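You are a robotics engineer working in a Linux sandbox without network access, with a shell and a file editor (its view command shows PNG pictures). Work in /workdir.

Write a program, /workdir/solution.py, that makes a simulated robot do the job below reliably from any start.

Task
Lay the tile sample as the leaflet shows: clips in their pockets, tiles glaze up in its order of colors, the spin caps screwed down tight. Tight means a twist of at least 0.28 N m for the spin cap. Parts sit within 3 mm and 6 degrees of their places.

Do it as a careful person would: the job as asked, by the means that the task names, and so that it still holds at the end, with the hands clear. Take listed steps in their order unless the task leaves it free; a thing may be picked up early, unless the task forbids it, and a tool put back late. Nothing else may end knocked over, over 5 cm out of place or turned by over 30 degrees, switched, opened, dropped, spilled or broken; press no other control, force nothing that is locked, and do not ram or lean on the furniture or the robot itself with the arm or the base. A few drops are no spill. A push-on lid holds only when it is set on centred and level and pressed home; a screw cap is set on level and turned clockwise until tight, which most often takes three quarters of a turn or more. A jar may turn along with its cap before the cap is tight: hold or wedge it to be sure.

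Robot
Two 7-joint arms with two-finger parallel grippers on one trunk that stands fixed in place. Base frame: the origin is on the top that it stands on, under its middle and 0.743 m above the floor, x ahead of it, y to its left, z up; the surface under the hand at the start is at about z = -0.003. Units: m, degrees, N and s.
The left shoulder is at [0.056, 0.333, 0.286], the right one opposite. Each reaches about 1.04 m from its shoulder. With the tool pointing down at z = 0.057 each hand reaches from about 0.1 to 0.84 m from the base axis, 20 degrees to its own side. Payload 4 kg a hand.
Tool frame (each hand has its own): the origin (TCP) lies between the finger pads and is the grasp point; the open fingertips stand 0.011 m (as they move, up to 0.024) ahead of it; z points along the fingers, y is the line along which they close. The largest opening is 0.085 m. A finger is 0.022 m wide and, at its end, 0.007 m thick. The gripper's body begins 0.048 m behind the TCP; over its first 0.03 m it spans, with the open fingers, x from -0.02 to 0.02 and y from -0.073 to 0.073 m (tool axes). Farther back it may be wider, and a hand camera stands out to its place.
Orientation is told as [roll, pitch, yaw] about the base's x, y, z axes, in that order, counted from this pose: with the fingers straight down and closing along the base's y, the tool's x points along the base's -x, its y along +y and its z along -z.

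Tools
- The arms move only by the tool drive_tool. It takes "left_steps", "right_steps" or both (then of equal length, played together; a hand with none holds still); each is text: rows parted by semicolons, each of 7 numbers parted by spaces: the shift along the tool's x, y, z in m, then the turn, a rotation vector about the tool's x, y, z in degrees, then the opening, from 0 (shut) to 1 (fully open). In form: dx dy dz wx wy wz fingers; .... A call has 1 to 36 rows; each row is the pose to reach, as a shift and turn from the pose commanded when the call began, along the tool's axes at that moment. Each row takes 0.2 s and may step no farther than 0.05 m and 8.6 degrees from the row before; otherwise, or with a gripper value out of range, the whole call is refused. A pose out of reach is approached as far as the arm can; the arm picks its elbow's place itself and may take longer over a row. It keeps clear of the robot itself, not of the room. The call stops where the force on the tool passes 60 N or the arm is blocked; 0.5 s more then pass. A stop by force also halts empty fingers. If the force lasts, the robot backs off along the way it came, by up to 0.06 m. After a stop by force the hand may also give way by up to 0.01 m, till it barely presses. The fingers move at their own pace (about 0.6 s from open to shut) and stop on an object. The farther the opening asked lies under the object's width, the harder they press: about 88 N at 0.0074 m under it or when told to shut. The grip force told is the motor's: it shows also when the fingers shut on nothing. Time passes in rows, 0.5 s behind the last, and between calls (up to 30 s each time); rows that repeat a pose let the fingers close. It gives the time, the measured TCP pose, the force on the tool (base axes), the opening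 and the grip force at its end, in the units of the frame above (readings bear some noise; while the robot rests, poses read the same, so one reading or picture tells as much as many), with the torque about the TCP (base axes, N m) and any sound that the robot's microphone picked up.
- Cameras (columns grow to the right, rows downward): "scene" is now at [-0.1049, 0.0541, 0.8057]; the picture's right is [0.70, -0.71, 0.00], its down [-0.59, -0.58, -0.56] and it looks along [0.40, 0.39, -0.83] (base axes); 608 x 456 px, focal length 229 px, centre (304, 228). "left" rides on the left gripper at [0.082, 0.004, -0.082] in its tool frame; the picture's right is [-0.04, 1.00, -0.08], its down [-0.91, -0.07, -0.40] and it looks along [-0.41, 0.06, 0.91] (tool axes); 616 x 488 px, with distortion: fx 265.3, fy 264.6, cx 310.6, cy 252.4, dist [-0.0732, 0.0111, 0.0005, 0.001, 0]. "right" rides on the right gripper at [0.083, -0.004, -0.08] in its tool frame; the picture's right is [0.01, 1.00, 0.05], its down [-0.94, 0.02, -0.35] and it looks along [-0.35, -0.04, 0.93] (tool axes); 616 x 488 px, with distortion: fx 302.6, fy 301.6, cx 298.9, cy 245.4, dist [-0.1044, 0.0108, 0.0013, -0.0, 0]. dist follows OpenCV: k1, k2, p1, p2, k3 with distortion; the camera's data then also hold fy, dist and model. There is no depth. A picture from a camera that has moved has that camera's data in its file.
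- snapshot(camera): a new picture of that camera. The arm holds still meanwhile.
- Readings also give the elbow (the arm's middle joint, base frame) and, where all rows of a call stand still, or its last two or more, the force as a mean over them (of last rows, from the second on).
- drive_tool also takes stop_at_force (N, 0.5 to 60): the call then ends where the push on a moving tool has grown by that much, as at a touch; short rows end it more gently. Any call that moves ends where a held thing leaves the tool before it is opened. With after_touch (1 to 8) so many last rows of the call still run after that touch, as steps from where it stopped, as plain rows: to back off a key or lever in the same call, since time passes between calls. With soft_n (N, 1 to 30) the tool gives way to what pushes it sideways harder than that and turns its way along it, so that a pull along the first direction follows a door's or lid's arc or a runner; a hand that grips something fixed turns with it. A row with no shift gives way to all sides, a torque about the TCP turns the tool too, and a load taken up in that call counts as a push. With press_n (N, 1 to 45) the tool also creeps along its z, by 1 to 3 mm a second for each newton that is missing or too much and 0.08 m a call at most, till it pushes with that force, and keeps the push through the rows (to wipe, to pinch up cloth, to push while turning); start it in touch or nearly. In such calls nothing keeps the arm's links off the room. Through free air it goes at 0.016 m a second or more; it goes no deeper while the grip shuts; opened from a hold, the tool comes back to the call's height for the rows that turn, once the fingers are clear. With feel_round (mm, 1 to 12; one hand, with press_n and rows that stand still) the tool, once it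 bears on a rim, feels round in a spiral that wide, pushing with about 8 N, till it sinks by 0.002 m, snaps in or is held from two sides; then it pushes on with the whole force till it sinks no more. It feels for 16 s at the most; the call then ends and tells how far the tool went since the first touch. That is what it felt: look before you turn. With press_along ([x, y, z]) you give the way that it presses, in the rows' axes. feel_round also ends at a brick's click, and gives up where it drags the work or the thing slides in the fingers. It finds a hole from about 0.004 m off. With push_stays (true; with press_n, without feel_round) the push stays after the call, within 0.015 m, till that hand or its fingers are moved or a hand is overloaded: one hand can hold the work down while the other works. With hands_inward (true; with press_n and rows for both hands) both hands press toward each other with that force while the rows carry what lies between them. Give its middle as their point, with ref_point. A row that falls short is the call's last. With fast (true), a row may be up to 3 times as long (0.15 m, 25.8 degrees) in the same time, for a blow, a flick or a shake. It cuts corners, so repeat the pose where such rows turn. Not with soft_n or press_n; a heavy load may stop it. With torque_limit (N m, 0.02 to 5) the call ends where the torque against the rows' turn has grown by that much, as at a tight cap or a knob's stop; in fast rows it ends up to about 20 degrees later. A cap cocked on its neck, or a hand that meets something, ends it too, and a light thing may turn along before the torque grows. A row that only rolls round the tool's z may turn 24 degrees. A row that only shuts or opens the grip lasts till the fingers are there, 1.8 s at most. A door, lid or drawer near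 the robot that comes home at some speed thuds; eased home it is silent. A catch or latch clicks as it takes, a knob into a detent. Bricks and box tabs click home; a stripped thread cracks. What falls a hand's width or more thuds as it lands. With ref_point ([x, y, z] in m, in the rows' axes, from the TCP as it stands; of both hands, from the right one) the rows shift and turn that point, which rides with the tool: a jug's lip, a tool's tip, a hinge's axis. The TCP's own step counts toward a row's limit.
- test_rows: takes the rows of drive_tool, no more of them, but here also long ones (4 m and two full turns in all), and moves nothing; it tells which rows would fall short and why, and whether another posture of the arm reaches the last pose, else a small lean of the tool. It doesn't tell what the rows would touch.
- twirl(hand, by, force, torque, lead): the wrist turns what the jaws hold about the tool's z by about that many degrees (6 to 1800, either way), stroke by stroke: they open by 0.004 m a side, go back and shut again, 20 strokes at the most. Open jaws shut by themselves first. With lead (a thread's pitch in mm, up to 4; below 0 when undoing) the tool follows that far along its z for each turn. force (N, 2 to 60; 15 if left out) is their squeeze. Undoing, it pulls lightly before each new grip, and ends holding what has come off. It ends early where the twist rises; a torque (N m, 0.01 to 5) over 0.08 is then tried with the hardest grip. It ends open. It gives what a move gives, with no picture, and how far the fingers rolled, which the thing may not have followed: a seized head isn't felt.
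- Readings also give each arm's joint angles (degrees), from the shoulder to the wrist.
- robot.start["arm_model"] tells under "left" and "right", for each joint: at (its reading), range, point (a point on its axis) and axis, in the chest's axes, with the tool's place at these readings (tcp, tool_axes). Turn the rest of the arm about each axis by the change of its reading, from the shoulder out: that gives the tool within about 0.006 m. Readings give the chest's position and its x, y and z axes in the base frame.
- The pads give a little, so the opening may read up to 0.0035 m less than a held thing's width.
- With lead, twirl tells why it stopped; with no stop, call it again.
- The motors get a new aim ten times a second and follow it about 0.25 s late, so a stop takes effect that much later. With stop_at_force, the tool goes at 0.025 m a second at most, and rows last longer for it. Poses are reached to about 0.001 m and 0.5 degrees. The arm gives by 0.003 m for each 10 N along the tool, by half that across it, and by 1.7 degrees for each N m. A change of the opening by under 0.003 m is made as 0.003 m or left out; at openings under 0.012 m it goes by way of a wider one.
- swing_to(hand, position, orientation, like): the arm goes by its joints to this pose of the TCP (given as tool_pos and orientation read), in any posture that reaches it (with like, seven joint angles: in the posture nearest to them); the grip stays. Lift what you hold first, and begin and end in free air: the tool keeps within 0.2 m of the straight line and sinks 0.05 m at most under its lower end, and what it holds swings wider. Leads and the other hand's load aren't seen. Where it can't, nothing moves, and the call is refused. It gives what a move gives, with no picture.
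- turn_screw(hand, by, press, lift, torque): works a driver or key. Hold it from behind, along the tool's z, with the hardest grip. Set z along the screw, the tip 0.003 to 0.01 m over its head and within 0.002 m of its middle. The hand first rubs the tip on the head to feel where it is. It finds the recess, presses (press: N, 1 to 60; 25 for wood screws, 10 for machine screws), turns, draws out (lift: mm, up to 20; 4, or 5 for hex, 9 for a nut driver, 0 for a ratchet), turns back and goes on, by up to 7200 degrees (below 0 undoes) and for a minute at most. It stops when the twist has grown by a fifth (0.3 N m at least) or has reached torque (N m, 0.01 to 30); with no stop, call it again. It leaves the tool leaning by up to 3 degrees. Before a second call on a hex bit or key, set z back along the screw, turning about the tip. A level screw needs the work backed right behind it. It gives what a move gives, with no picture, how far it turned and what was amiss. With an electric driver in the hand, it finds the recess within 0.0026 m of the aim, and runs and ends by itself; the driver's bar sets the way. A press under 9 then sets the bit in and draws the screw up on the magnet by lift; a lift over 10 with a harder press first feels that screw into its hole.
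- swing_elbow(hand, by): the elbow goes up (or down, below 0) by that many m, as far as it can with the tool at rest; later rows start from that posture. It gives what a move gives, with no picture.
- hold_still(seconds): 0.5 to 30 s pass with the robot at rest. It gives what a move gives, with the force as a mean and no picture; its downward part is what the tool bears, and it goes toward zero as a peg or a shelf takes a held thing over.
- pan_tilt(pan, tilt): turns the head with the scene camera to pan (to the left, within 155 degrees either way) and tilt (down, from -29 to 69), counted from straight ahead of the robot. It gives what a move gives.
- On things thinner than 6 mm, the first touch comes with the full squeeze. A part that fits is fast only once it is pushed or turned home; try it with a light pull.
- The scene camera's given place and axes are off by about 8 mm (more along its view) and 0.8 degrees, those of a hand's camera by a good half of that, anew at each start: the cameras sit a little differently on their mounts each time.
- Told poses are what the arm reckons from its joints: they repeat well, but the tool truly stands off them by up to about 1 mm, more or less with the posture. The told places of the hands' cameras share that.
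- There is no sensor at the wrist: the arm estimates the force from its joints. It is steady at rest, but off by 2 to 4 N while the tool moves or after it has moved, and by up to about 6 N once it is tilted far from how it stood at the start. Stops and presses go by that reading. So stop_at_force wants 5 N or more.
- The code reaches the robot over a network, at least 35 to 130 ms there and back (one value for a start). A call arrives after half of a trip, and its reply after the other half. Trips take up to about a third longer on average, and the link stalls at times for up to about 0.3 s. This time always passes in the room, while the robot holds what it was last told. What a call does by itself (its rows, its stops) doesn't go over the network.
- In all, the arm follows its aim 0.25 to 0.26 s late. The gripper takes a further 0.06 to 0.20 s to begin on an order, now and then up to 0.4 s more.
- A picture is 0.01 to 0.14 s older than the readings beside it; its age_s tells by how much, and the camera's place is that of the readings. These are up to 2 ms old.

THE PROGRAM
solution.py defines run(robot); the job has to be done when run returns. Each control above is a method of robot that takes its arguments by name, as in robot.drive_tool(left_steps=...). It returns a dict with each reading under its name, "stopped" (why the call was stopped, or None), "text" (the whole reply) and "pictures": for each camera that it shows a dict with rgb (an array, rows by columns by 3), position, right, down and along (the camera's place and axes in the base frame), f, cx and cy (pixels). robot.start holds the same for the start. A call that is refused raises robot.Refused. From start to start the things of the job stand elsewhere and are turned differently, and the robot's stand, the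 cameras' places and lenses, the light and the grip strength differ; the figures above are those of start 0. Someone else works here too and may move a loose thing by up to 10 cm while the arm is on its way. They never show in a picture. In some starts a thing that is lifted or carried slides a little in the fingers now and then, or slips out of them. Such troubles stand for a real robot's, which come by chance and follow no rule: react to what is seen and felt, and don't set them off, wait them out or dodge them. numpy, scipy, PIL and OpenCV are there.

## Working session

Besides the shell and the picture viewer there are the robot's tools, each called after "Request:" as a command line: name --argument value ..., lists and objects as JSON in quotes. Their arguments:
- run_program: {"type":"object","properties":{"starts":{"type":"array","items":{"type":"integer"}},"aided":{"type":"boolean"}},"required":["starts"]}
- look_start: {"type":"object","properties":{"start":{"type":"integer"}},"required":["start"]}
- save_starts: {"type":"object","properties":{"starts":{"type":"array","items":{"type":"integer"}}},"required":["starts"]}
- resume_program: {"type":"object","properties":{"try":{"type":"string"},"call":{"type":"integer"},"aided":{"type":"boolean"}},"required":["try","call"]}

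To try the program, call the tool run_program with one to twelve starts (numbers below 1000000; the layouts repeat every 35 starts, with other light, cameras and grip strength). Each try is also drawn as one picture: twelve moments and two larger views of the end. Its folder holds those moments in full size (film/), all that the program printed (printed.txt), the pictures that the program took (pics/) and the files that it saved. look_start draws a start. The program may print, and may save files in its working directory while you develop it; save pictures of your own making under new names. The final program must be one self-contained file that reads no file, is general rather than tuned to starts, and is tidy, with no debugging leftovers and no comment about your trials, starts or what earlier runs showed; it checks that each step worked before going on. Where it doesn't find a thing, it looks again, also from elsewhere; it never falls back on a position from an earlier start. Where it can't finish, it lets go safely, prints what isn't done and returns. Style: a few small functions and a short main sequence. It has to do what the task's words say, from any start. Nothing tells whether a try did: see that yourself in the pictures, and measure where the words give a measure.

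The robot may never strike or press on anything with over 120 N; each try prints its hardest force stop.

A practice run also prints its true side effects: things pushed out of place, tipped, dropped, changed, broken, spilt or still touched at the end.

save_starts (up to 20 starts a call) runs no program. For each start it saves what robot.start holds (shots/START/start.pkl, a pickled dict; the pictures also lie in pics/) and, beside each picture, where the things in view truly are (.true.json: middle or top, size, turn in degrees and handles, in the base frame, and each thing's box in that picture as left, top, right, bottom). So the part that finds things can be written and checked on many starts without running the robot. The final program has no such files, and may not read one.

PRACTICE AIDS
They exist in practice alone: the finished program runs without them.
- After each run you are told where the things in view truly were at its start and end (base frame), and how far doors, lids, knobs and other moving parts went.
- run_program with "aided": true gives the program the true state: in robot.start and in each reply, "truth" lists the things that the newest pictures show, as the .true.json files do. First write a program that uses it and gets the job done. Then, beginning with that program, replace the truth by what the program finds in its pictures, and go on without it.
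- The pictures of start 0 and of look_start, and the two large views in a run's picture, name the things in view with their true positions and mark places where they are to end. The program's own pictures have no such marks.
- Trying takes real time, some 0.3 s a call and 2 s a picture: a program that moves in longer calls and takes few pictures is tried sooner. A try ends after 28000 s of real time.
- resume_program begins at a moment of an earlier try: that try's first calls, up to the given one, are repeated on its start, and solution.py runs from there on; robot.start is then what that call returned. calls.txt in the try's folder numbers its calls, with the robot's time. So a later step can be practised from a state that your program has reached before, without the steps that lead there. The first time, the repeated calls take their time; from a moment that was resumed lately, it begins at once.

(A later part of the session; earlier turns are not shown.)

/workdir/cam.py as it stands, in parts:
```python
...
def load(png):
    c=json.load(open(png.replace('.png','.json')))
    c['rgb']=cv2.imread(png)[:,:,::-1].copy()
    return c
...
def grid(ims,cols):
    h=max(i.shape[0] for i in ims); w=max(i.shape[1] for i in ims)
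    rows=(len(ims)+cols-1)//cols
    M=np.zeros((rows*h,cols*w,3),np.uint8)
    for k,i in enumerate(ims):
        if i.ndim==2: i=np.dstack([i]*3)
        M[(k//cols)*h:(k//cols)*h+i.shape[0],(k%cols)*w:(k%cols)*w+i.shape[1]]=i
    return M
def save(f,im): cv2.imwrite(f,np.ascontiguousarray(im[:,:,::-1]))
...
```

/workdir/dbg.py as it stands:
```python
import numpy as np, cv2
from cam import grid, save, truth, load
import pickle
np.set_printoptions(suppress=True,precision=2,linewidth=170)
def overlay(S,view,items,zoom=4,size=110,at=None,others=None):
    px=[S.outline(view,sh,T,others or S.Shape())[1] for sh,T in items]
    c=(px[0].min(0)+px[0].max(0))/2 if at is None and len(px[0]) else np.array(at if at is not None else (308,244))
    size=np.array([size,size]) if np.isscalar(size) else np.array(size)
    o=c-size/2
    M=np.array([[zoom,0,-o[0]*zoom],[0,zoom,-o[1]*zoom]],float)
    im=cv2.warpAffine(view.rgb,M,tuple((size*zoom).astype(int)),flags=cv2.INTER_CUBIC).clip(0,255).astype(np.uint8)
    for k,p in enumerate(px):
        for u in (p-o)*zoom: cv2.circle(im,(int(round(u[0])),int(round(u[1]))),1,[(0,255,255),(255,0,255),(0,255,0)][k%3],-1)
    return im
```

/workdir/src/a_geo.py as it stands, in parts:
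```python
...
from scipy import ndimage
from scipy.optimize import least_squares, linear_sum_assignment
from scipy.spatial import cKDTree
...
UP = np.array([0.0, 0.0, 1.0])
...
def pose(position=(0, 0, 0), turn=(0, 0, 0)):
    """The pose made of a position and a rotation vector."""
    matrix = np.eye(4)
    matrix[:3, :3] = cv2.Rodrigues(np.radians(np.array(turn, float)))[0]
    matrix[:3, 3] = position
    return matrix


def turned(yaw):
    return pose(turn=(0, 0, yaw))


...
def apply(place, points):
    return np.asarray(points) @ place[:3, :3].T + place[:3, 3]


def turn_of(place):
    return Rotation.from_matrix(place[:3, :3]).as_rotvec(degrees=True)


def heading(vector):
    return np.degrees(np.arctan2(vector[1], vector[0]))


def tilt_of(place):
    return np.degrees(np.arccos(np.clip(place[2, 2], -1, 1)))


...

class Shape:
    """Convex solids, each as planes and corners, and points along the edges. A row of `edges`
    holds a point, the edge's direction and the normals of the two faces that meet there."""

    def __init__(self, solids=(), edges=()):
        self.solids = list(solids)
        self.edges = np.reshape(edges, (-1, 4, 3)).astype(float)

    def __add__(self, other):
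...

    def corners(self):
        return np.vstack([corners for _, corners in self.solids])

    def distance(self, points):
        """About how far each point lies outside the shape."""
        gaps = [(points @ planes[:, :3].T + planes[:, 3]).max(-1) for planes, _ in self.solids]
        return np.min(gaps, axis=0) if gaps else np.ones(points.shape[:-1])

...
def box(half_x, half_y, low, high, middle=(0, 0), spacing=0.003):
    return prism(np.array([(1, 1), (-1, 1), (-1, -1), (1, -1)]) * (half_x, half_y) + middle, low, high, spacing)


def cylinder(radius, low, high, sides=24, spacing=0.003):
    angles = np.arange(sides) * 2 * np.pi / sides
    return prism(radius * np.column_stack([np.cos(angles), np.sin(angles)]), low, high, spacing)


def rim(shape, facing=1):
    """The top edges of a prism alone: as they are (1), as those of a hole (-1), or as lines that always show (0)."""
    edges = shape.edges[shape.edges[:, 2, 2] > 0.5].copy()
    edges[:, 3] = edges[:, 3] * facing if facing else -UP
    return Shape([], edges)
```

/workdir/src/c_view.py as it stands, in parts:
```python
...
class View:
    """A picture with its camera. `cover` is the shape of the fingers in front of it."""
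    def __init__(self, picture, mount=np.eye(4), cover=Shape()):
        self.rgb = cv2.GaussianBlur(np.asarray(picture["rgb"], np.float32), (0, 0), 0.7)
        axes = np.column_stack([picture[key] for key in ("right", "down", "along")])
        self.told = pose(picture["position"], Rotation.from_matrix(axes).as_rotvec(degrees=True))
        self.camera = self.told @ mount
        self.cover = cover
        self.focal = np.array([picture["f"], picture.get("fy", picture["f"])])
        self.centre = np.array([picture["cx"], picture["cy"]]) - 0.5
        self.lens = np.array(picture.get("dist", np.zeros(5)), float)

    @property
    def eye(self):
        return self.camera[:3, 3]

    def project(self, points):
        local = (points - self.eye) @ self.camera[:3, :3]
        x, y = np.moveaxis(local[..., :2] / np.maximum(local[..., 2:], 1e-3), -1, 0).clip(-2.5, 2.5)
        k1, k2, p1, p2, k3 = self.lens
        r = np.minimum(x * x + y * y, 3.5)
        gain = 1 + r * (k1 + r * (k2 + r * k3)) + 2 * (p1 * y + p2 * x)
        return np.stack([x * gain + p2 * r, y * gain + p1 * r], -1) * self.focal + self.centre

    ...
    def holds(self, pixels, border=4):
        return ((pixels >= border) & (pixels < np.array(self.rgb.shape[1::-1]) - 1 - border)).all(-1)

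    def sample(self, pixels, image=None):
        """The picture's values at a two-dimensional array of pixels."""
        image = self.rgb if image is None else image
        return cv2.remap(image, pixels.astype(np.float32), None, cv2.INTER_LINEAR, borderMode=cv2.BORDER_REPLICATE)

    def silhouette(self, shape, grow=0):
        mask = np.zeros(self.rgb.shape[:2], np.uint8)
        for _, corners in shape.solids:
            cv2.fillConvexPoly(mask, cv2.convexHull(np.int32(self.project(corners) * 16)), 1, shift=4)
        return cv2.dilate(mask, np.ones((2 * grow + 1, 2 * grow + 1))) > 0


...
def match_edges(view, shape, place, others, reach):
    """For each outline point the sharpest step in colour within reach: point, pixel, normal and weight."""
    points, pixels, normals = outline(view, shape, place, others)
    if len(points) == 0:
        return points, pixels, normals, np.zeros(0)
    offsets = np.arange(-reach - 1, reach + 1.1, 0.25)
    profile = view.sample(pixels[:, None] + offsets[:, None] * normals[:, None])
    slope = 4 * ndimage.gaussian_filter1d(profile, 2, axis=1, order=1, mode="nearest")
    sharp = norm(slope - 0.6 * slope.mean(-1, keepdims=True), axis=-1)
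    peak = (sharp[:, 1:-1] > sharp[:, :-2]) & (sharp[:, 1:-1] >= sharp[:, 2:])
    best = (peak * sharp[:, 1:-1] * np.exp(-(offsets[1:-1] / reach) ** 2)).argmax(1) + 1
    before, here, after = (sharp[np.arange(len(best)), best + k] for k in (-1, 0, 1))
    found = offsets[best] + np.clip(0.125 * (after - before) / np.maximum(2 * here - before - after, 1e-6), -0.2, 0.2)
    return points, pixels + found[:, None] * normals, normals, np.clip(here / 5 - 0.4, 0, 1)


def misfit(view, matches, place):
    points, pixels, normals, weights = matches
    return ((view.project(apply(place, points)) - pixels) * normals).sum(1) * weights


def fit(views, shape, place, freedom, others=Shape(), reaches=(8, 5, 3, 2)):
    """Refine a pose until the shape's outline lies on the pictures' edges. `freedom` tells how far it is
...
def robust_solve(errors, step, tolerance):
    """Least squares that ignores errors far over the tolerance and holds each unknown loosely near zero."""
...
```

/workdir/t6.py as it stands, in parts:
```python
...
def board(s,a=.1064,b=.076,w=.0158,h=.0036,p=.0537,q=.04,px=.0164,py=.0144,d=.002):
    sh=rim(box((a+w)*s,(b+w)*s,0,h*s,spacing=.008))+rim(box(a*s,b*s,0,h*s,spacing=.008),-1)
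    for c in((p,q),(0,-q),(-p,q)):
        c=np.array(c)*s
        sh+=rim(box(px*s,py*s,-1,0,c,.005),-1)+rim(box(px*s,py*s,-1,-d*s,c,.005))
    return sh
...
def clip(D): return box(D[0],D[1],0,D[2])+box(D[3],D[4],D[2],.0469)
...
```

Request:
run_program --starts '[3,5,9,11,16,19,21,24,30,32,33]' --aided true

```text
start 3: the program ran to its end; ended at 107 s after 93 calls; force stops 0; side effects: none; picture: runs/017_start3/film.png
truly, at the start (base frame, m): green sample tile middle [0.309, 0.639, 0.001], turned -101.0 degrees; white sample tile middle [0.417, 0.589, 0.001], turned -76.0 degrees; orange sample tile middle [0.145, 0.566, 0.001], turned 0.0 degrees; blue sample tile middle [0.05, 0.452, 0.001], turned 9.0 degrees; leveling clip middle [0.116, 0.263, 0.02], turned -164.0 degrees; leveling clip middle [0.189, 0.213, 0.02], turned 90.0 degrees; leveling clip middle [0.182, 0.305, 0.02], turned -155.0 degrees; spin cap middle [0.307, 0.151, 0.01], turned 142.0 degrees; spin cap middle [0.317, 0.211, 0.01], turned 120.0 degrees; spin cap middle [0.463, 0.143, 0.01], turned 59.0 degrees; gooseneck spout middle [0.473, -0.004, 0.103], turned -175.0 degrees; soap pump middle [0.374, -0.045, 0.041], turned -155.0 degrees; blue valve cartridge middle [0.314, -0.072, 0.035], turned -85.0 degrees; red valve cartridge middle [0.254, -0.078, 0.035], turned -85.0 degrees; bonnet nut middle [0.226, -0.188, 0.004], turned -59.0 degrees
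truly, at the end (base frame, m): green sample tile middle [0.309, 0.639, 0.001], turned -101.0 degrees; white sample tile middle [0.417, 0.589, 0.001], turned -76.0 degrees; orange sample tile middle [0.145, 0.566, 0.001], turned 0.0 degrees; blue sample tile middle [0.05, 0.452, 0.001], turned 9.0 degrees; leveling clip middle [0.116, 0.263, 0.02], turned -164.0 degrees; leveling clip middle [0.189, 0.213, 0.02], turned 90.0 degrees; leveling clip middle [0.182, 0.305, 0.02], turned -155.0 degrees; spin cap middle [0.307, 0.151, 0.01], turned 142.0 degrees; spin cap middle [0.317, 0.211, 0.01], turned 120.0 degrees; spin cap middle [0.463, 0.143, 0.01], turned 59.0 degrees; tile leaflet middle [0.601, 0.393, 0.135], turned -85.0 degrees; spout ring middle [0.318, -0.614, 0.006], turned -85.0 degrees; trim bell middle [0.408, -0.606, 0.013], turned -85.0 degrees
0.86984146 [0.31  0.384 0.012] 6.000000000000001 1.0300000000000002
[0.3074 0.404  0.0351] [-0.4, -0.1, 0.4]

start 5: the program ran to its end; ended at 97 s after 93 calls; force stops 0; side effects: none; picture: runs/017_start5/film.png
truly, at the start (base frame, m): green sample tile middle [0.6, 0.365, -0.001], turned 176.0 degrees; white sample tile middle [0.445, 0.264, -0.001], turned -78.0 degrees; orange sample tile middle [0.146, 0.173, -0.001], turned 7.0 degrees; blue sample tile middle [0.322, 0.382, -0.001], turned -163.0 degrees; leveling clip middle [0.195, -0.001, 0.017], turned 119.0 degrees; leveling clip middle [0.381, -0.074, 0.017], turned 83.0 degrees; leveling clip middle [0.155, -0.183, 0.017], turned 86.0 degrees; spin cap middle [0.277, -0.064, 0.007], turned -172.0 degrees; spin cap middle [0.306, -0.219, 0.007], turned -137.0 degrees; spin cap middle [0.49, -0.211, 0.007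], turned 106.0 degrees; tile leaflet middle [0.652, 0.06, 0.137], turned -96.0 degrees; gooseneck spout middle [0.454, -0.323, 0.102], turned 174.0 degrees; soap pump middle [0.348, -0.346, 0.039], turned -166.0 degrees; blue valve cartridge middle [0.284, -0.361, 0.033], turned -96.0 degrees
truly, at the end (base frame, m): green sample tile middle [0.6, 0.365, -0.001], turned 176.0 degrees; white sample tile middle [0.445, 0.264, -0.001], turned -78.0 degrees; orange sample tile middle [0.146, 0.173, -0.001], turned 7.0 degrees; blue sample tile middle [0.322, 0.382, -0.001], turned -163.0 degrees; leveling clip middle [0.195, -0.001, 0.017], turned 119.0 degrees; leveling clip middle [0.381, -0.074, 0.017], turned 83.0 degrees; leveling clip middle [0.155, -0.183, 0.017], turned 86.0 degrees; spin cap middle [0.277, -0.064, 0.007], turned -172.0 degrees; spin cap middle [0.306, -0.219, 0.007], turned -137.0 degrees; spin cap middle [0.49, -0.211, 0.007], turned 106.0 degrees; tile leaflet middle [0.652, 0.06, 0.137], turned -96.0 degrees; bonnet nut middle [0.271, -0.44, 0.002], turned -39.0 degrees
0.8738197 [0.39  0.092 0.012] -6.000000000000001 0.9700000000000001
[0.3919 0.1125 0.0331] [-1.0, -0.6, -1.0]

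start 9: the program ran to its end; ended at 106 s after 93 calls; force stops 0; side effects: none; picture: runs/017_start9/film.png
truly, at the start (base frame, m): green sample tile middle [0.276, 0.598, 0.005], turned -82.0 degrees; white sample tile middle [0.069, 0.55, 0.005], turned -138.0 degrees; orange sample tile middle [0.349, 0.597, 0.005], turned 94.0 degrees; blue sample tile middle [0.436, 0.618, 0.005], turned 93.0 degrees; leveling clip middle [0.274, 0.143, 0.023], turned 19.0 degrees; leveling clip middle [0.183, 0.476, 0.023], turned -56.0 degrees; leveling clip middle [0.218, 0.228, 0.023], turned 161.0 degrees; spin cap middle [0.047, 0.234, 0.013], turned 109.0 degrees; spin cap middle [0.412, 0.166, 0.013], turned -21.0 degrees; spin cap middle [0.182, 0.113, 0.013], turned -44.0 degrees; gooseneck spout middle [0.436, -0.042, 0.107], turned -179.0 degrees; soap pump middle [0.334, -0.076, 0.044], turned -159.0 degrees; blue valve cartridge middle [0.272, -0.098, 0.038], turned -89.0 degrees; red valve cartridge middle [0.212, -0.099, 0.038], turned -89.0 degrees; bonnet nut middle [0.262, -0.233, 0.007], turned -49.0 degrees; tile leaflet middle [0.59, 0.36, 0.138], turned -89.0 degrees
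truly, at the end (base frame, m): green sample tile middle [0.276, 0.598, 0.005], turned -82.0 degrees; white sample tile middle [0.069, 0.55, 0.005], turned -138.0 degrees; orange sample tile middle [0.349, 0.597, 0.005], turned 94.0 degrees; blue sample tile middle [0.436, 0.618, 0.005], turned 93.0 degrees; leveling clip middle [0.274, 0.143, 0.023], turned 19.0 degrees; leveling clip middle [0.183, 0.476, 0.023], turned -56.0 degrees; leveling clip middle [0.218, 0.228, 0.023], turned 161.0 degrees; spin cap middle [0.047, 0.234, 0.013], turned 109.0 degrees; spin cap middle [0.412, 0.166, 0.013], turned -21.0 degrees; spin cap middle [0.182, 0.113, 0.013], turned -44.0 degrees; tile leaflet middle [0.59, 0.36, 0.138], turned -89.0 degrees; spout ring middle [0.233, -0.639, 0.009], turned -89.0 degrees; trim bell middle [0.323, -0.638, 0.016], turned -89.0 degrees; trim bell middle [0.413, -0.637, 0.016], turned -89.0 degrees; gooseneck spout middle [0.436, -0.042, 0.107], turned -179.0 degrees
0.8119506 [0.314 0.352 0.012] 2.0 1.0
[0.3127 0.3718 0.0382] [-0.4, -0.2, 0.8]

start 11: the program ran to its end; ended at 111 s after 93 calls; force stops 0; side effects: none; picture: runs/017_start11/film.png
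truly, at the start (base frame, m): green sample tile middle [0.377, 0.579, -0.002], turned 103.0 degrees; white sample tile middle [0.466, 0.518, -0.002], turned -78.0 degrees; orange sample tile middle [0.288, 0.571, -0.002], turned -73.0 degrees; leveling clip middle [0.29, 0.191, 0.015], turned 47.0 degrees; leveling clip middle [0.521, 0.067, 0.015], turned 7.0 degrees; leveling clip middle [0.168, 0.311, 0.015], turned 5.0 degrees; spin cap middle [0.225, 0.164, 0.006], turned 28.0 degrees; spin cap middle [0.463, 0.225, 0.006], turned 128.0 degrees; spin cap middle [0.434, 0.077, 0.006], turned 16.0 degrees; gooseneck spout middle [0.473, -0.043, 0.101], turned 180.0 degrees; tile leaflet middle [0.632, 0.357, 0.132], turned -90.0 degrees; soap pump middle [0.37, -0.076, 0.039], turned -160.0 degrees; blue valve cartridge middle [0.308, -0.097, 0.033], turned -90.0 degrees; red valve cartridge middle [0.248, -0.097, 0.033], turned -90.0 degrees; bonnet nut middle [0.262, -0.154, 0.002], turned -60.0 degrees
truly, at the end (base frame, m): green sample tile middle [0.377, 0.579, -0.002], turned 103.0 degrees; white sample tile middle [0.466, 0.518, -0.002], turned -78.0 degrees; orange sample tile middle [0.288, 0.571, -0.002], turned -73.0 degrees; blue sample tile middle [0.162, 0.589, -0.002], turned -113.0 degrees; leveling clip middle [0.29, 0.191, 0.015], turned 47.0 degrees; leveling clip middle [0.521, 0.067, 0.015], turned 7.0 degrees; leveling clip middle [0.168, 0.311, 0.015], turned 5.0 degrees; spin cap middle [0.225, 0.164, 0.006], turned 28.0 degrees; spin cap middle [0.463, 0.225, 0.006], turned 128.0 degrees; spin cap middle [0.434, 0.077, 0.006], turned 16.0 degrees; tile leaflet middle [0.632, 0.357, 0.132], turned -90.0 degrees; spout ring middle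 [0.263, -0.637, 0.003], turned -90.0 degrees; trim bell middle [0.353, -0.637, 0.01], turned -90.0 degrees; gooseneck spout middle [0.473, -0.043, 0.101], turned 180.0 degrees
0.84177536 [0.358 0.356 0.012] 0.0 0.91
[0.3575 0.3755 0.0313] [0.2, -0.1, 1.2]

start 16: the program ran to its end; ended at 105 s after 93 calls; force stops 0; side effects: none; picture: runs/017_start16/film.png
truly, at the start (base frame, m): green sample tile middle [0.5, 0.583, -0.001], turned -93.0 degrees; white sample tile middle [0.351, 0.562, -0.001], turned -101.0 degrees; orange sample tile middle [0.16, 0.588, -0.001], turned 75.0 degrees; blue sample tile middle [0.43, 0.584, -0.001], turned -91.0 degrees; leveling clip middle [0.206, 0.354, 0.017], turned 163.0 degrees; leveling clip middle [0.143, 0.297, 0.017], turned 139.0 degrees; leveling clip middle [0.193, 0.146, 0.017], turned -76.0 degrees; spin cap middle [0.457, 0.068, 0.007], turned -26.0 degrees; spin cap middle [0.385, 0.203, 0.007], turned -77.0 degrees; spin cap middle [0.162, 0.237, 0.007], turned -134.0 degrees; gooseneck spout middle [0.438, -0.062, 0.102], turned 175.0 degrees; soap pump middle [0.333, -0.086, 0.039], turned -165.0 degrees; blue valve cartridge middle [0.269, -0.102, 0.033], turned -95.0 degrees; tile leaflet middle [0.63, 0.324, 0.131], turned -95.0 degrees; red valve cartridge middle [0.209, -0.097, 0.033], turned -95.0 degrees; bonnet nut middle [0.233, -0.201, 0.002], turned -112.0 degrees
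truly, at the end (base frame, m): green sample tile middle [0.5, 0.583, -0.001], turned -93.0 degrees; white sample tile middle [0.351, 0.562, -0.001], turned -101.0 degrees; orange sample tile middle [0.16, 0.588, -0.001], turned 75.0 degrees; blue sample tile middle [0.43, 0.584, -0.001], turned -91.0 degrees; leveling clip middle [0.206, 0.354, 0.017], turned 163.0 degrees; leveling clip middle [0.143, 0.297, 0.017], turned 139.0 degrees; leveling clip middle [0.193, 0.146, 0.017], turned -76.0 degrees; spin cap middle [0.457, 0.068, 0.007], turned -26.0 degrees; spin cap middle [0.385, 0.203, 0.007], turned -77.0 degrees; spin cap middle [0.162, 0.237, 0.007], turned -134.0 degrees; tile leaflet middle [0.63, 0.324, 0.131], turned -95.0 degrees; trim bell middle [0.268, -0.644, 0.01], turned -95.0 degrees; spout ring middle [0.179, -0.636, 0.005], turned -95.0 degrees; trim bell middle [0.358, -0.651, 0.01], turned -95.0 degrees; gooseneck spout middle [0.438, -0.062, 0.102], turned 175.0 degrees
0.8877465 [0.35  0.336 0.012] -4.0 0.9700000000000001
[0.3523 0.3555 0.0328] [1.0, 0.7, 1.4]

start 19: the program ran to its end; ended at 100 s after 93 calls; force stops 0; side effects: none; picture: runs/017_start19/film.png
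truly, at the start (base frame, m): green sample tile middle [0.424, 0.39, 0.0], turned -74.0 degrees; white sample tile middle [0.332, 0.332, 0.0], turned -88.0 degrees; orange sample tile middle [0.244, 0.362, 0.0], turned 97.0 degrees; blue sample tile middle [0.1, 0.187, 0.0], turned -111.0 degrees; leveling clip middle [0.199, -0.012, 0.017], turned 115.0 degrees; leveling clip middle [0.091, -0.05, 0.017], turned -79.0 degrees; leveling clip middle [0.405, -0.155, 0.017], turned 147.0 degrees; spin cap middle [0.287, -0.102, 0.007], turned 18.0 degrees; spin cap middle [0.105, -0.148, 0.007], turned 165.0 degrees; spin cap middle [0.21, -0.076, 0.007], turned 110.0 degrees; tile leaflet middle [0.601, 0.071, 0.127], turned -84.0 degrees; gooseneck spout middle [0.466, -0.275, 0.103], turned -175.0 degrees; soap pump middle [0.366, -0.315, 0.04], turned -155.0 degrees; blue valve cartridge middle [0.306, -0.342, 0.034], turned -85.0 degrees; red valve cartridge middle [0.246, -0.346, 0.034], turned -85.0 degrees
truly, at the end (base frame, m): green sample tile middle [0.424, 0.39, 0.0], turned -74.0 degrees; white sample tile middle [0.332, 0.332, 0.0], turned -88.0 degrees; orange sample tile middle [0.244, 0.362, 0.0], turned 97.0 degrees; blue sample tile middle [0.1, 0.187, 0.0], turned -111.0 degrees; leveling clip middle [0.199, -0.012, 0.017], turned 115.0 degrees; leveling clip middle [0.091, -0.05, 0.017], turned -79.0 degrees; leveling clip middle [0.405, -0.155, 0.017], turned 147.0 degrees; spin cap middle [0.287, -0.102, 0.007], turned 18.0 degrees; spin cap middle [0.105, -0.148, 0.007], turned 165.0 degrees; spin cap middle [0.21, -0.076, 0.007], turned 110.0 degrees; tile leaflet middle [0.601, 0.071, 0.127], turned -84.0 degrees; bonnet nut middle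 [0.318, -0.443, 0.003], turned -77.0 degrees
0.88314605 [0.33  0.128 0.012] 4.0 0.9400000000000001
[0.328  0.1474 0.0334] [-1.0, 0.7, 2.9]

start 21: the program ran to its end; ended at 111 s after 93 calls; force stops 0; side effects: none; picture: runs/017_start21/film.png
truly, at the start (base frame, m): green sample tile middle [0.305, 0.595, 0.002], turned -88.0 degrees; white sample tile middle [0.385, 0.583, 0.002], turned 85.0 degrees; orange sample tile middle [0.158, 0.531, 0.002], turned -109.0 degrees; blue sample tile middle [0.459, 0.616, 0.002], turned 82.0 degrees; leveling clip middle [0.323, 0.039, 0.021], turned 13.0 degrees; leveling clip middle [0.482, 0.336, 0.021], turned 0.0 degrees; leveling clip middle [0.347, 0.192, 0.021], turned -9.0 degrees; spin cap middle [0.156, 0.27, 0.01], turned -91.0 degrees; spin cap middle [0.245, 0.041, 0.01], turned 87.0 degrees; spin cap middle [0.212, 0.169, 0.01], turned -115.0 degrees; gooseneck spout middle [0.457, -0.031, 0.104], turned -179.0 degrees; soap pump middle [0.355, -0.066, 0.042], turned -159.0 degrees; blue valve cartridge middle [0.293, -0.089, 0.036], turned -89.0 degrees; red valve cartridge middle [0.233, -0.09, 0.036], turned -89.0 degrees; tile leaflet middle [0.607, 0.373, 0.137], turned -89.0 degrees; bonnet nut middle [0.217, -0.222, 0.005], turned -32.0 degrees
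truly, at the end (base frame, m): green sample tile middle [0.305, 0.595, 0.002], turned -88.0 degrees; white sample tile middle [0.385, 0.583, 0.002], turned 85.0 degrees; orange sample tile middle [0.158, 0.531, 0.002], turned -109.0 degrees; blue sample tile middle [0.459, 0.616, 0.002], turned 82.0 degrees; leveling clip middle [0.323, 0.039, 0.021], turned 13.0 degrees; leveling clip middle [0.482, 0.336, 0.021], turned 0.0 degrees; leveling clip middle [0.347, 0.192, 0.021], turned -9.0 degrees; spin cap middle [0.156, 0.27, 0.01], turned -91.0 degrees; spin cap middle [0.245, 0.041, 0.01], turned 87.0 degrees; spin cap middle [0.212, 0.169, 0.01], turned -115.0 degrees; tile leaflet middle [0.607, 0.373, 0.137], turned -89.0 degrees; spout ring middle [0.26, -0.63, 0.006], turned -89.0 degrees; trim bell middle [0.35, -0.628, 0.013], turned -89.0 degrees; gooseneck spout middle [0.457, -0.031, 0.104], turned -179.0 degrees
0.8612986 [0.342 0.356 0.012] 2.0 1.0300000000000002
[0.342  0.3762 0.0357] [0.9, 0.5, -0.3]

start 24: the program ran to its end; ended at 101 s after 93 calls; force stops 0; side effects: none; picture: runs/017_start24/film.png
truly, at the start (base frame, m): green sample tile middle [0.061, 0.207, -0.001], turned -30.0 degrees; white sample tile middle [0.243, 0.214, -0.001], turned 88.0 degrees; orange sample tile middle [0.34, 0.229, -0.001], turned -91.0 degrees; blue sample tile middle [0.438, 0.212, -0.001], turned 69.0 degrees; leveling clip middle [0.411, -0.135, 0.016], turned -96.0 degrees; leveling clip middle [0.078, 0.041, 0.016], turned -42.0 degrees; leveling clip middle [0.298, -0.196, 0.016], turned -37.0 degrees; spin cap middle [0.159, -0.203, 0.007], turned 98.0 degrees; spin cap middle [0.142, -0.062, 0.007], turned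 -66.0 degrees; spin cap middle [0.379, -0.295, 0.007], turned 177.0 degrees; tile leaflet middle [0.584, 0.001, 0.122], turned -87.0 degrees; gooseneck spout middle [0.421, -0.387, 0.102], turned 180.0 degrees; soap pump middle [0.318, -0.419, 0.04], turned -160.0 degrees; blue valve cartridge middle [0.256, -0.44, 0.034], turned -90.0 degrees
truly, at the end (base frame, m): green sample tile middle [0.061, 0.207, -0.001], turned -30.0 degrees; white sample tile middle [0.243, 0.214, -0.001], turned 88.0 degrees; orange sample tile middle [0.34, 0.229, -0.001], turned -91.0 degrees; blue sample tile middle [0.438, 0.212, -0.001], turned 69.0 degrees; leveling clip middle [0.411, -0.135, 0.016], turned -96.0 degrees; leveling clip middle [0.078, 0.041, 0.016], turned -42.0 degrees; leveling clip middle [0.298, -0.196, 0.016], turned -37.0 degrees; spin cap middle [0.159, -0.203, 0.007], turned 98.0 degrees; spin cap middle [0.142, -0.062, 0.007], turned -66.0 degrees; spin cap middle [0.379, -0.295, 0.007], turned 177.0 degrees; tile leaflet middle [0.584, 0.001, 0.122], turned -87.0 degrees; bonnet nut middle [0.27, -0.557, 0.003], turned -101.0 degrees; gooseneck spout middle [0.421, -0.387, 0.102], turned 180.0 degrees; soap pump middle [0.318, -0.419, 0.04], turned -160.0 degrees; red valve cartridge middle [0.196, -0.44, 0.034], turned -90.0 degrees; blue valve cartridge middle [0.256, -0.44, 0.034], turned -90.0 degrees
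0.9156017 [0.31  0.012 0.012] 0.0 0.9400000000000001
[0.3107 0.0299 0.033 ] [-1.9, 1.3, 1.6]

start 30: the program ran to its end; ended at 114 s after 93 calls; force stops 0; side effects: none; picture: runs/017_start30/film.png
truly, at the start (base frame, m): green sample tile middle [0.558, 0.688, 0.002], turned 162.0 degrees; white sample tile middle [0.26, 0.614, 0.002], turned -139.0 degrees; orange sample tile middle [0.059, 0.629, 0.002], turned -151.0 degrees; blue sample tile middle [0.409, 0.643, 0.002], turned -85.0 degrees; leveling clip middle [0.076, 0.185, 0.019], turned -102.0 degrees; leveling clip middle [0.119, 0.425, 0.019], turned 96.0 degrees; leveling clip middle [0.196, 0.3, 0.019], turned 144.0 degrees; spin cap middle [0.372, 0.229, 0.009], turned -16.0 degrees; spin cap middle [0.289, 0.3, 0.009], turned -58.0 degrees; spin cap middle [0.365, 0.092, 0.009], turned -107.0 degrees; gooseneck spout middle [0.425, 0.003, 0.104], turned 177.0 degrees; soap pump middle [0.32, -0.024, 0.042], turned -163.0 degrees; blue valve cartridge middle [0.257, -0.042, 0.036], turned -93.0 degrees; red valve cartridge middle [0.197, -0.039, 0.036], turned -93.0 degrees; bonnet nut middle [0.187, -0.137, 0.005], turned -94.0 degrees; faucet leaflet middle [0.566, -0.334, 0.121], turned -93.0 degrees
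truly, at the end (base frame, m): green sample tile middle [0.558, 0.688, 0.002], turned 162.0 degrees; white sample tile middle [0.26, 0.614, 0.002], turned -139.0 degrees; orange sample tile middle [0.059, 0.629, 0.002], turned -151.0 degrees; blue sample tile middle [0.409, 0.643, 0.002], turned -85.0 degrees; leveling clip middle [0.076, 0.185, 0.019], turned -102.0 degrees; leveling clip middle [0.119, 0.425, 0.019], turned 96.0 degrees; leveling clip middle [0.196, 0.3, 0.019], turned 144.0 degrees; spin cap middle [0.372, 0.229, 0.009], turned -16.0 degrees; spin cap middle [0.289, 0.3, 0.009], turned -58.0 degrees; spin cap middle [0.365, 0.092, 0.009], turned -107.0 degrees; tile leaflet middle [0.583, 0.399, 0.121], turned -94.0 degrees; trim bell middle [0.274, -0.584, 0.013], turned -93.0 degrees; spout ring middle [0.184, -0.579, 0.007], turned -93.0 degrees; trim bell middle [0.364, -0.588, 0.013], turned -93.0 degrees
0.79856455 [0.338 0.416 0.012] -2.0 0.9400000000000001
[0.3381 0.4383 0.0345] [1.3, -0.4, 0.9]

start 32: the program ran to its end; ended at 109 s after 93 calls; force stops 0; side effects: none; picture: runs/017_start32/film.png
truly, at the start (base frame, m): green sample tile middle [0.26, 0.582, 0.002], turned 111.0 degrees; white sample tile middle [0.441, 0.568, 0.002], turned 92.0 degrees; orange sample tile middle [0.539, 0.549, 0.002], turned -94.0 degrees; blue sample tile middle [0.353, 0.532, 0.002], turned -101.0 degrees; leveling clip middle [0.435, 0.078, 0.019], turned 178.0 degrees; leveling clip middle [0.177, 0.259, 0.019], turned -24.0 degrees; leveling clip middle [0.204, 0.195, 0.019], turned 29.0 degrees; spin cap middle [0.385, -0.045, 0.01], turned 128.0 degrees; spin cap middle [0.44, 0.186, 0.01], turned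 142.0 degrees; spin cap middle [0.236, -0.001, 0.01], turned -170.0 degrees; gooseneck spout middle [0.461, -0.093, 0.105], turned 175.0 degrees; soap pump middle [0.355, -0.116, 0.042], turned -165.0 degrees; blue valve cartridge middle [0.291, -0.131, 0.036], turned -95.0 degrees; red valve cartridge middle [0.232, -0.125, 0.036], turned -95.0 degrees; tile leaflet middle [0.629, 0.195, 0.125], turned -98.0 degrees
truly, at the end (base frame, m): green sample tile middle [0.26, 0.582, 0.002], turned 111.0 degrees; white sample tile middle [0.441, 0.568, 0.002], turned 92.0 degrees; orange sample tile middle [0.539, 0.549, 0.002], turned -94.0 degrees; blue sample tile middle [0.353, 0.532, 0.002], turned -101.0 degrees; leveling clip middle [0.435, 0.078, 0.019], turned 178.0 degrees; leveling clip middle [0.177, 0.259, 0.019], turned -24.0 degrees; leveling clip middle [0.204, 0.195, 0.019], turned 29.0 degrees; spin cap middle [0.385, -0.045, 0.01], turned 128.0 degrees; spin cap middle [0.44, 0.186, 0.01], turned 142.0 degrees; spin cap middle [0.236, -0.001, 0.01], turned -170.0 degrees; tile leaflet middle [0.629, 0.195, 0.125], turned -98.0 degrees; spout ring middle [0.195, -0.664, 0.008], turned -95.0 degrees; trim bell middle [0.285, -0.673, 0.015], turned -95.0 degrees; trim bell middle [0.374, -0.682, 0.015], turned -95.0 degrees; gooseneck spout middle [0.461, -0.093, 0.105], turned 175.0 degrees
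0.9167094 [0.37  0.312 0.012] -6.000000000000001 0.9400000000000001
[0.3731 0.3329 0.0352] [0.1, 0.5, 1.0]

start 33: the program ran to its end; ended at 106 s after 93 calls; force stops 0; side effects: none; picture: runs/017_start33/film.png
truly, at the start (base frame, m): green sample tile middle [0.362, 0.617, 0.004], turned -82.0 degrees; white sample tile middle [0.285, 0.549, 0.004], turned 98.0 degrees; orange sample tile middle [0.134, 0.569, 0.004], turned -80.0 degrees; blue sample tile middle [0.449, 0.584, 0.004], turned 89.0 degrees; leveling clip middle [0.209, 0.219, 0.022], turned -121.0 degrees; leveling clip middle [0.311, 0.143, 0.022], turned 120.0 degrees; leveling clip middle [0.284, 0.237, 0.022], turned 19.0 degrees; spin cap middle [0.36, 0.252, 0.012], turned -22.0 degrees; spin cap middle [0.105, 0.242, 0.012], turned 44.0 degrees; spin cap middle [0.283, 0.039, 0.012], turned -45.0 degrees; gooseneck spout middle [0.454, -0.032, 0.106], turned -178.0 degrees; soap pump middle [0.353, -0.069, 0.043], turned -158.0 degrees; tile leaflet middle [0.595, 0.367, 0.131], turned -88.0 degrees; blue valve cartridge middle [0.291, -0.092, 0.037], turned -88.0 degrees; red valve cartridge middle [0.231, -0.094, 0.037], turned -88.0 degrees; bonnet nut middle [0.186, -0.195, 0.006], turned -135.0 degrees
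truly, at the end (base frame, m): green sample tile middle [0.362, 0.617, 0.004], turned -82.0 degrees; white sample tile middle [0.285, 0.549, 0.004], turned 98.0 degrees; orange sample tile middle [0.134, 0.569, 0.004], turned -80.0 degrees; blue sample tile middle [0.449, 0.584, 0.004], turned 89.0 degrees; leveling clip middle [0.209, 0.219, 0.022], turned -121.0 degrees; leveling clip middle [0.311, 0.143, 0.022], turned 120.0 degrees; leveling clip middle [0.284, 0.237, 0.022], turned 19.0 degrees; spin cap middle [0.36, 0.252, 0.012], turned -22.0 degrees; spin cap middle [0.105, 0.242, 0.012], turned 44.0 degrees; spin cap middle [0.283, 0.039, 0.012], turned -45.0 degrees; tile leaflet middle [0.595, 0.367, 0.131], turned -88.0 degrees; spout ring middle [0.266, -0.633, 0.008], turned -88.0 degrees; trim bell middle [0.356, -0.63, 0.015], turned -88.0 degrees
0.81640923 [0.338 0.38  0.012] 2.0 1.0300000000000002
[0.3376 0.3989 0.0369] [0.0, 0.6, 2.2]
```

```bash
cd /workdir && mkdir -p data && for d in runs/016_* runs/017_*; do cp $d/data.pkl data/${d##*start}.pkl; done
python - <<'EOF'
s=open('src/a_geo.py').read()
s=s.replace('''    def corners(self):''','''    def scaled(self, scale):
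        return Shape([(planes * (1, 1, 1, scale), corners * scale) for planes, corners in self.solids],
                     self.edges * [[scale], [1], [1], [1]])

    def corners(self):''')
s=s.replace('''class Shape:''','''def grid(frame, half_x, half_y, step):
    """Points in the frame's x-y plane, x along the rows and y along the columns."""
    x, y = np.meshgrid(*(np.arange(-round(h / step), round(h / step) + 1) * step for h in (half_x, half_y)), indexing="ij")
    return apply(frame, np.dstack([x, y, 0 * x]))


class Shape:''')
s=s.replace("least_squares, linear_sum_assignment","linear_sum_assignment, minimize")
open('src/a_geo.py','w').write(s)
s=open('src/c_view.py').read()
s=s.replace('''    best = (peak * sharp[:, 1:-1] * np.exp(-(offsets[1:-1] / reach) ** 2)).argmax(1) + 1
''','''    shifts = grid(np.eye(4), reach, reach, reach / 8)[..., :2].reshape(-1, 2)
    moves = normals @ shifts[norm(shifts, axis=1) <= reach].T
    support = np.take_along_axis(np.minimum(sharp, 12), np.int32(4 * (moves - offsets[0]) + 0.5), 1)
    common = moves[:, (support * (1 - 0.25 * (moves / reach) ** 2)).sum(0).argmax(), None]
    best = (peak * sharp[:, 1:-1] * np.exp(-((offsets[1:-1] - common) / (1 + reach / 3)) ** 2)).argmax(1) + 1
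''').replace('''For each outline point the sharpest step in colour within reach: point, pixel, normal and weight.''','''Shift the whole outline onto the picture's edges, then find the step in colour next to each of its
    points. Gives points, pixels, normals and weights.''')
s=s.replace('''        self.lens = np.array(picture.get("dist", np.zeros(5)), float)
''','''        self.lens = np.array(picture.get("dist", np.zeros(5)), float)
        self.clear = np.float32(~self.silhouette(cover, 8))
''')
s=s.replace('''    def silhouette(self''','''    def colours(self, points, image=None):
        """The picture's values at a grid of points; NaN where it does not show them."""
        pixels = self.project(points)
        values = self.sample(pixels, image)
        values[~self.holds(pixels) | (self.sample(pixels, self.clear) < 1)] = np.nan
        return values

    def silhouette(self''')
open('src/c_view.py','w').write(s)
EOF
cat > src/b_models.py <<'EOF'
# ---------------------------------------------------------------- the kit at its nominal size, and the robot

PITCH, RAIL_TOP, POCKET_DEPTH, BOARD_HEIGHT = 0.0537, 0.0036, 0.0022, 0.0147
TILE_TOP, BLADE_TOP, CAP_TOP = 0.010, 0.0455, 0.026
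POCKETS = [(PITCH, 0.04), (0, -0.04), (-PITCH, 0.04)]
SLOTS = [(k * PITCH, 0) for k in (1.5, 0.5, -0.5, -1.5)]
FRAME, BED = box(0.1222, 0.0918, -1, RAIL_TOP, spacing=0.008), box(0.1064, 0.076, -1, RAIL_TOP, spacing=0.008)
HOLLOWS = sum((box(0.0164, 0.0144, -0.01, 0, middle, 0.005) for middle in POCKETS), Shape())
BOARD_LINES = rim(FRAME) + rim(BED, -1) + rim(HOLLOWS, -1) + rim(HOLLOWS.at(pose(-POCKET_DEPTH * UP)))
SHAPES = {
    "clip": box(0.014, 0.016, 0, 0.0014) + box(0.0057, 0.00125, 0.0014, BLADE_TOP),
    "tile": box(0.075, 0.025, 0.001, 0.0093),
    "cap": cylinder(0.02, 0, 0.0024) + cylinder(0.0128, 0.006, CAP_TOP) + rim(cylinder(0.007, 0, CAP_TOP), 0),
}
SHOULDER = np.array([0.06, 0.33, 0.286])
WRIST = np.array([0, 0, -0.3095])
DOWN = pose(turn=(180, 0, 0))


def fingertip(width):
    """How far the fingertips stand ahead of the TCP."""
    return np.interp(width, [0, 0.025, 0.05, 0.07, 0.085], [0.024, 0.0238, 0.0208, 0.0162, 0.011])


def fingers(width, spacing=1):
    tip = fingertip(width)
    shape = box(0.025, 0.07, -0.08, -0.04, spacing=spacing)
    for side in (-1, 1):
        shape += box(0.011, 0.004, tip - 0.038, tip, (0, side * (width / 2 + 0.0036)), spacing)
        shape += box(0.02, 0.016, -0.06, tip - 0.025, (0, side * (width / 2 + 0.017)), spacing)
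    return shape


EOF
cat > src/d_board.py <<'EOF'
# ---------------------------------------------------------------- the board and the leaflet

def middle_value(stack, share=0.5):
    """The quantile over the first axis, leaving out NaN."""
    count = np.isfinite(stack).sum(0, keepdims=True)
    return np.take_along_axis(np.sort(stack, 0), np.int32(np.maximum(count - 1, 0) * share), 0)[0]


def find_board(views):
    """Match the pattern of the wooden rails and pockets. Gives the score, the pose and the scale."""
    step = 0.004
    points = grid(pose((0.35, 0.2, 0.012)), 0.45, 0.8, step)
    colour = np.log(np.nan_to_num(middle_value([view.colours(points) for view in views])) + 10)
    wood = np.minimum(cv2.morphologyEx(1.5 * colour[..., 0] - colour[..., 2], cv2.MORPH_TOPHAT, np.ones((11, 11))), 0.4)
    wood[::2] += 0.01
    found = []
    for yaw, scale in itertools.product(range(-24, 25, 2), np.arange(0.88, 1.13, 0.03)):
        local = grid(pose(-0.005 * UP, -yaw * UP), 0.17, 0.17, step) / scale
        frame, bed, hollows = (np.clip(0.5 - shape.distance(local) / step, 0, 1) for shape in (FRAME, BED, HOLLOWS))
        score = cv2.matchTemplate(wood, np.float32(frame - bed + hollows), cv2.TM_CCOEFF_NORMED,
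                                  mask=np.float32(FRAME.distance(local) < 0.01))
        at = np.add(np.unravel_index(score.argmax(), score.shape), len(local) // 2)
        found.append((score.max(), pose(points[tuple(at)], yaw * UP), scale))
    return max(found, key=lambda entry: entry[0])


def calibrate(views, board, scale, mount):
    """Solve for the board's pose, the kit's scale and how the camera truly sits, all at once.
    Gives them with the share of the board's lines that fit."""
    freedom = np.array([0.01, 0.01, 0.01, 0.05, 0.05, 2] + [0.005] * 3 + [0.5] * 3 + [0.03])

    def unpack(step):
        shift, turn, slip, twist, growth = np.split(step * freedom, [3, 6, 9, 12])
        for view in views:
            view.camera = view.told @ mount @ pose(slip, twist)
        return board @ pose(shift, turn), scale + growth[0], mount @ pose(slip, twist)

    def errors(step):
        place, size, _ = unpack(step)
        stretched = place @ np.diag([size / matched_size] * 3 + [1])
        return np.concatenate([misfit(view, match, stretched) for view, match in zip(views, matches)])

    step = np.zeros(13)
    for reach in (14, 10, 6, 4, 3, 2, 2):
        matched_place, matched_size, _ = unpack(step)
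        matches = [match_edges(view, BOARD_LINES.scaled(matched_size), matched_place, Shape(), reach) for view in views]
        step = robust_solve(errors, step, reach / 4)
    return *unpack(step), share_fitted(errors(step), matches)


def find_sheet(views, board, table):
    """The leaning plane behind the board in which the pictures agree on the print.
    Its x runs down the sheet, its y to the reader's right, and its origin is on the table."""
    def plane(distance, yaw, lean):
        foot = apply(board, (distance / 100, 0, table - board[2, 3]))
        return pose(foot) @ turned(heading(board[:, 0]) + 180 + 3 * yaw) @ pose(turn=(0, 54 + 3 * lean, 0))

    def discord(numbers, step):
        points = grid(plane(*numbers) @ pose((-0.11, 0, 0)), 0.1, 0.15, step)
        greys = [np.log(view.colours(points).sum(-1) + 60) for view in views]
        prints = np.array([cv2.GaussianBlur(grey, (3, 3), 1) - cv2.blur(grey, (7, 7)) for grey in greys]).clip(-0.2, 0.2)
        power = np.nansum(prints ** 2, 0)
        return (power - np.nansum(prints, 0) ** 2).sum() / ((power * (np.isfinite(prints).sum(0) - 1)).sum() + 1)

    best = min(itertools.product(np.arange(12, 32, 0.8), (-3, -1.5, 0, 1.5, 3), [0]), key=lambda n: discord(n, 0.006))
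    best = minimize(discord, best, (0.003,), "Nelder-Mead",
                    options=dict(initial_simplex=best + 0.5 * np.eye(4, 3), xatol=0.05, fatol=0.01))
    return plane(*best.x), -best.fun


EOF
cat > t7.py <<'EOF'
import pickle,sys,time,glob
from dbg import *
from cam import grid as mgrid
import core as S
from core import *
ims=[]
for k in sorted(int(f[5:-4]) for f in glob.glob('data/*.pkl')):
    D=pickle.load(open(f'data/{k}.pkl','rb')); t0=time.time()
    mk=lambda tag,M=np.eye(4):[View(v,M,fingers(v['w']).at(v['T'])) for v in D['views'] if v['tag']==tag]
    V=mk('survey'); q0,B0,s0=find_board(V); t1=time.time()
    B1,s1,M1,q1=calibrate(V,B0,s0,np.eye(4)); t2=time.time()
    B,s,M,q=calibrate(V+mk('calib',M1),B1,s1,M1)
    tl=[t for t in D['truth'] if 'sample' in t['name']]
    touch=D['views'][-1]['T'][2,3]-.024
    t3=time.time(); P,a=find_sheet(V,B,B[2,3]-BOARD_HEIGHT*s)
    print(k,'%.2f %.2f %.2f'%(q0,q1,q),'s %.3f %.3f true %.3f'%(s1,s,tl[0]['size'][0]/.15),'z-touch %.1f %.1f'%((B1[2,3]-touch)*1e3,(B[2,3]-touch)*1e3),'table %.1f'%((B[2,3]-BOARD_HEIGHT*s-tl[0]['foot_top_z'][0])*1e3),(M[:3,3]*1e3).round(1),turn_of(M).round(1),'sheet %.2f %.1f'%(a,tilt_of(P)),'%.1f %.1f %.1f'%(t1-t0,t2-t1,time.time()-t3))
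    pickle.dump((B,s,M,P),open(f'data/{k}.cal','wb'))
    ims.append(np.nan_to_num(middle_value([v.colours(grid(P@pose((-.17,0,0)),.19,.35,.0015)) for v in V])).astype(np.uint8))
save('v/a.png',mgrid(ims[:9],3))
EOF
cat src/[a-d]_*.py > core.py; python t7.py
```

```text
Traceback (most recent call last):
  File "/workdir/t7.py", line 11, in <module>
    B1,s1,M1,q1=calibrate(V,B0,s0,np.eye(4)); t2=time.time()
                ~~~~~~~~~^^^^^^^^^^^^^^^^^^^
  File "/workdir/core.py", line 352, in calibrate
    return *unpack(step), share_fitted(errors(step), matches)
                          ^^^^^^^^^^^^
NameError: name 'share_fitted' is not defined
```

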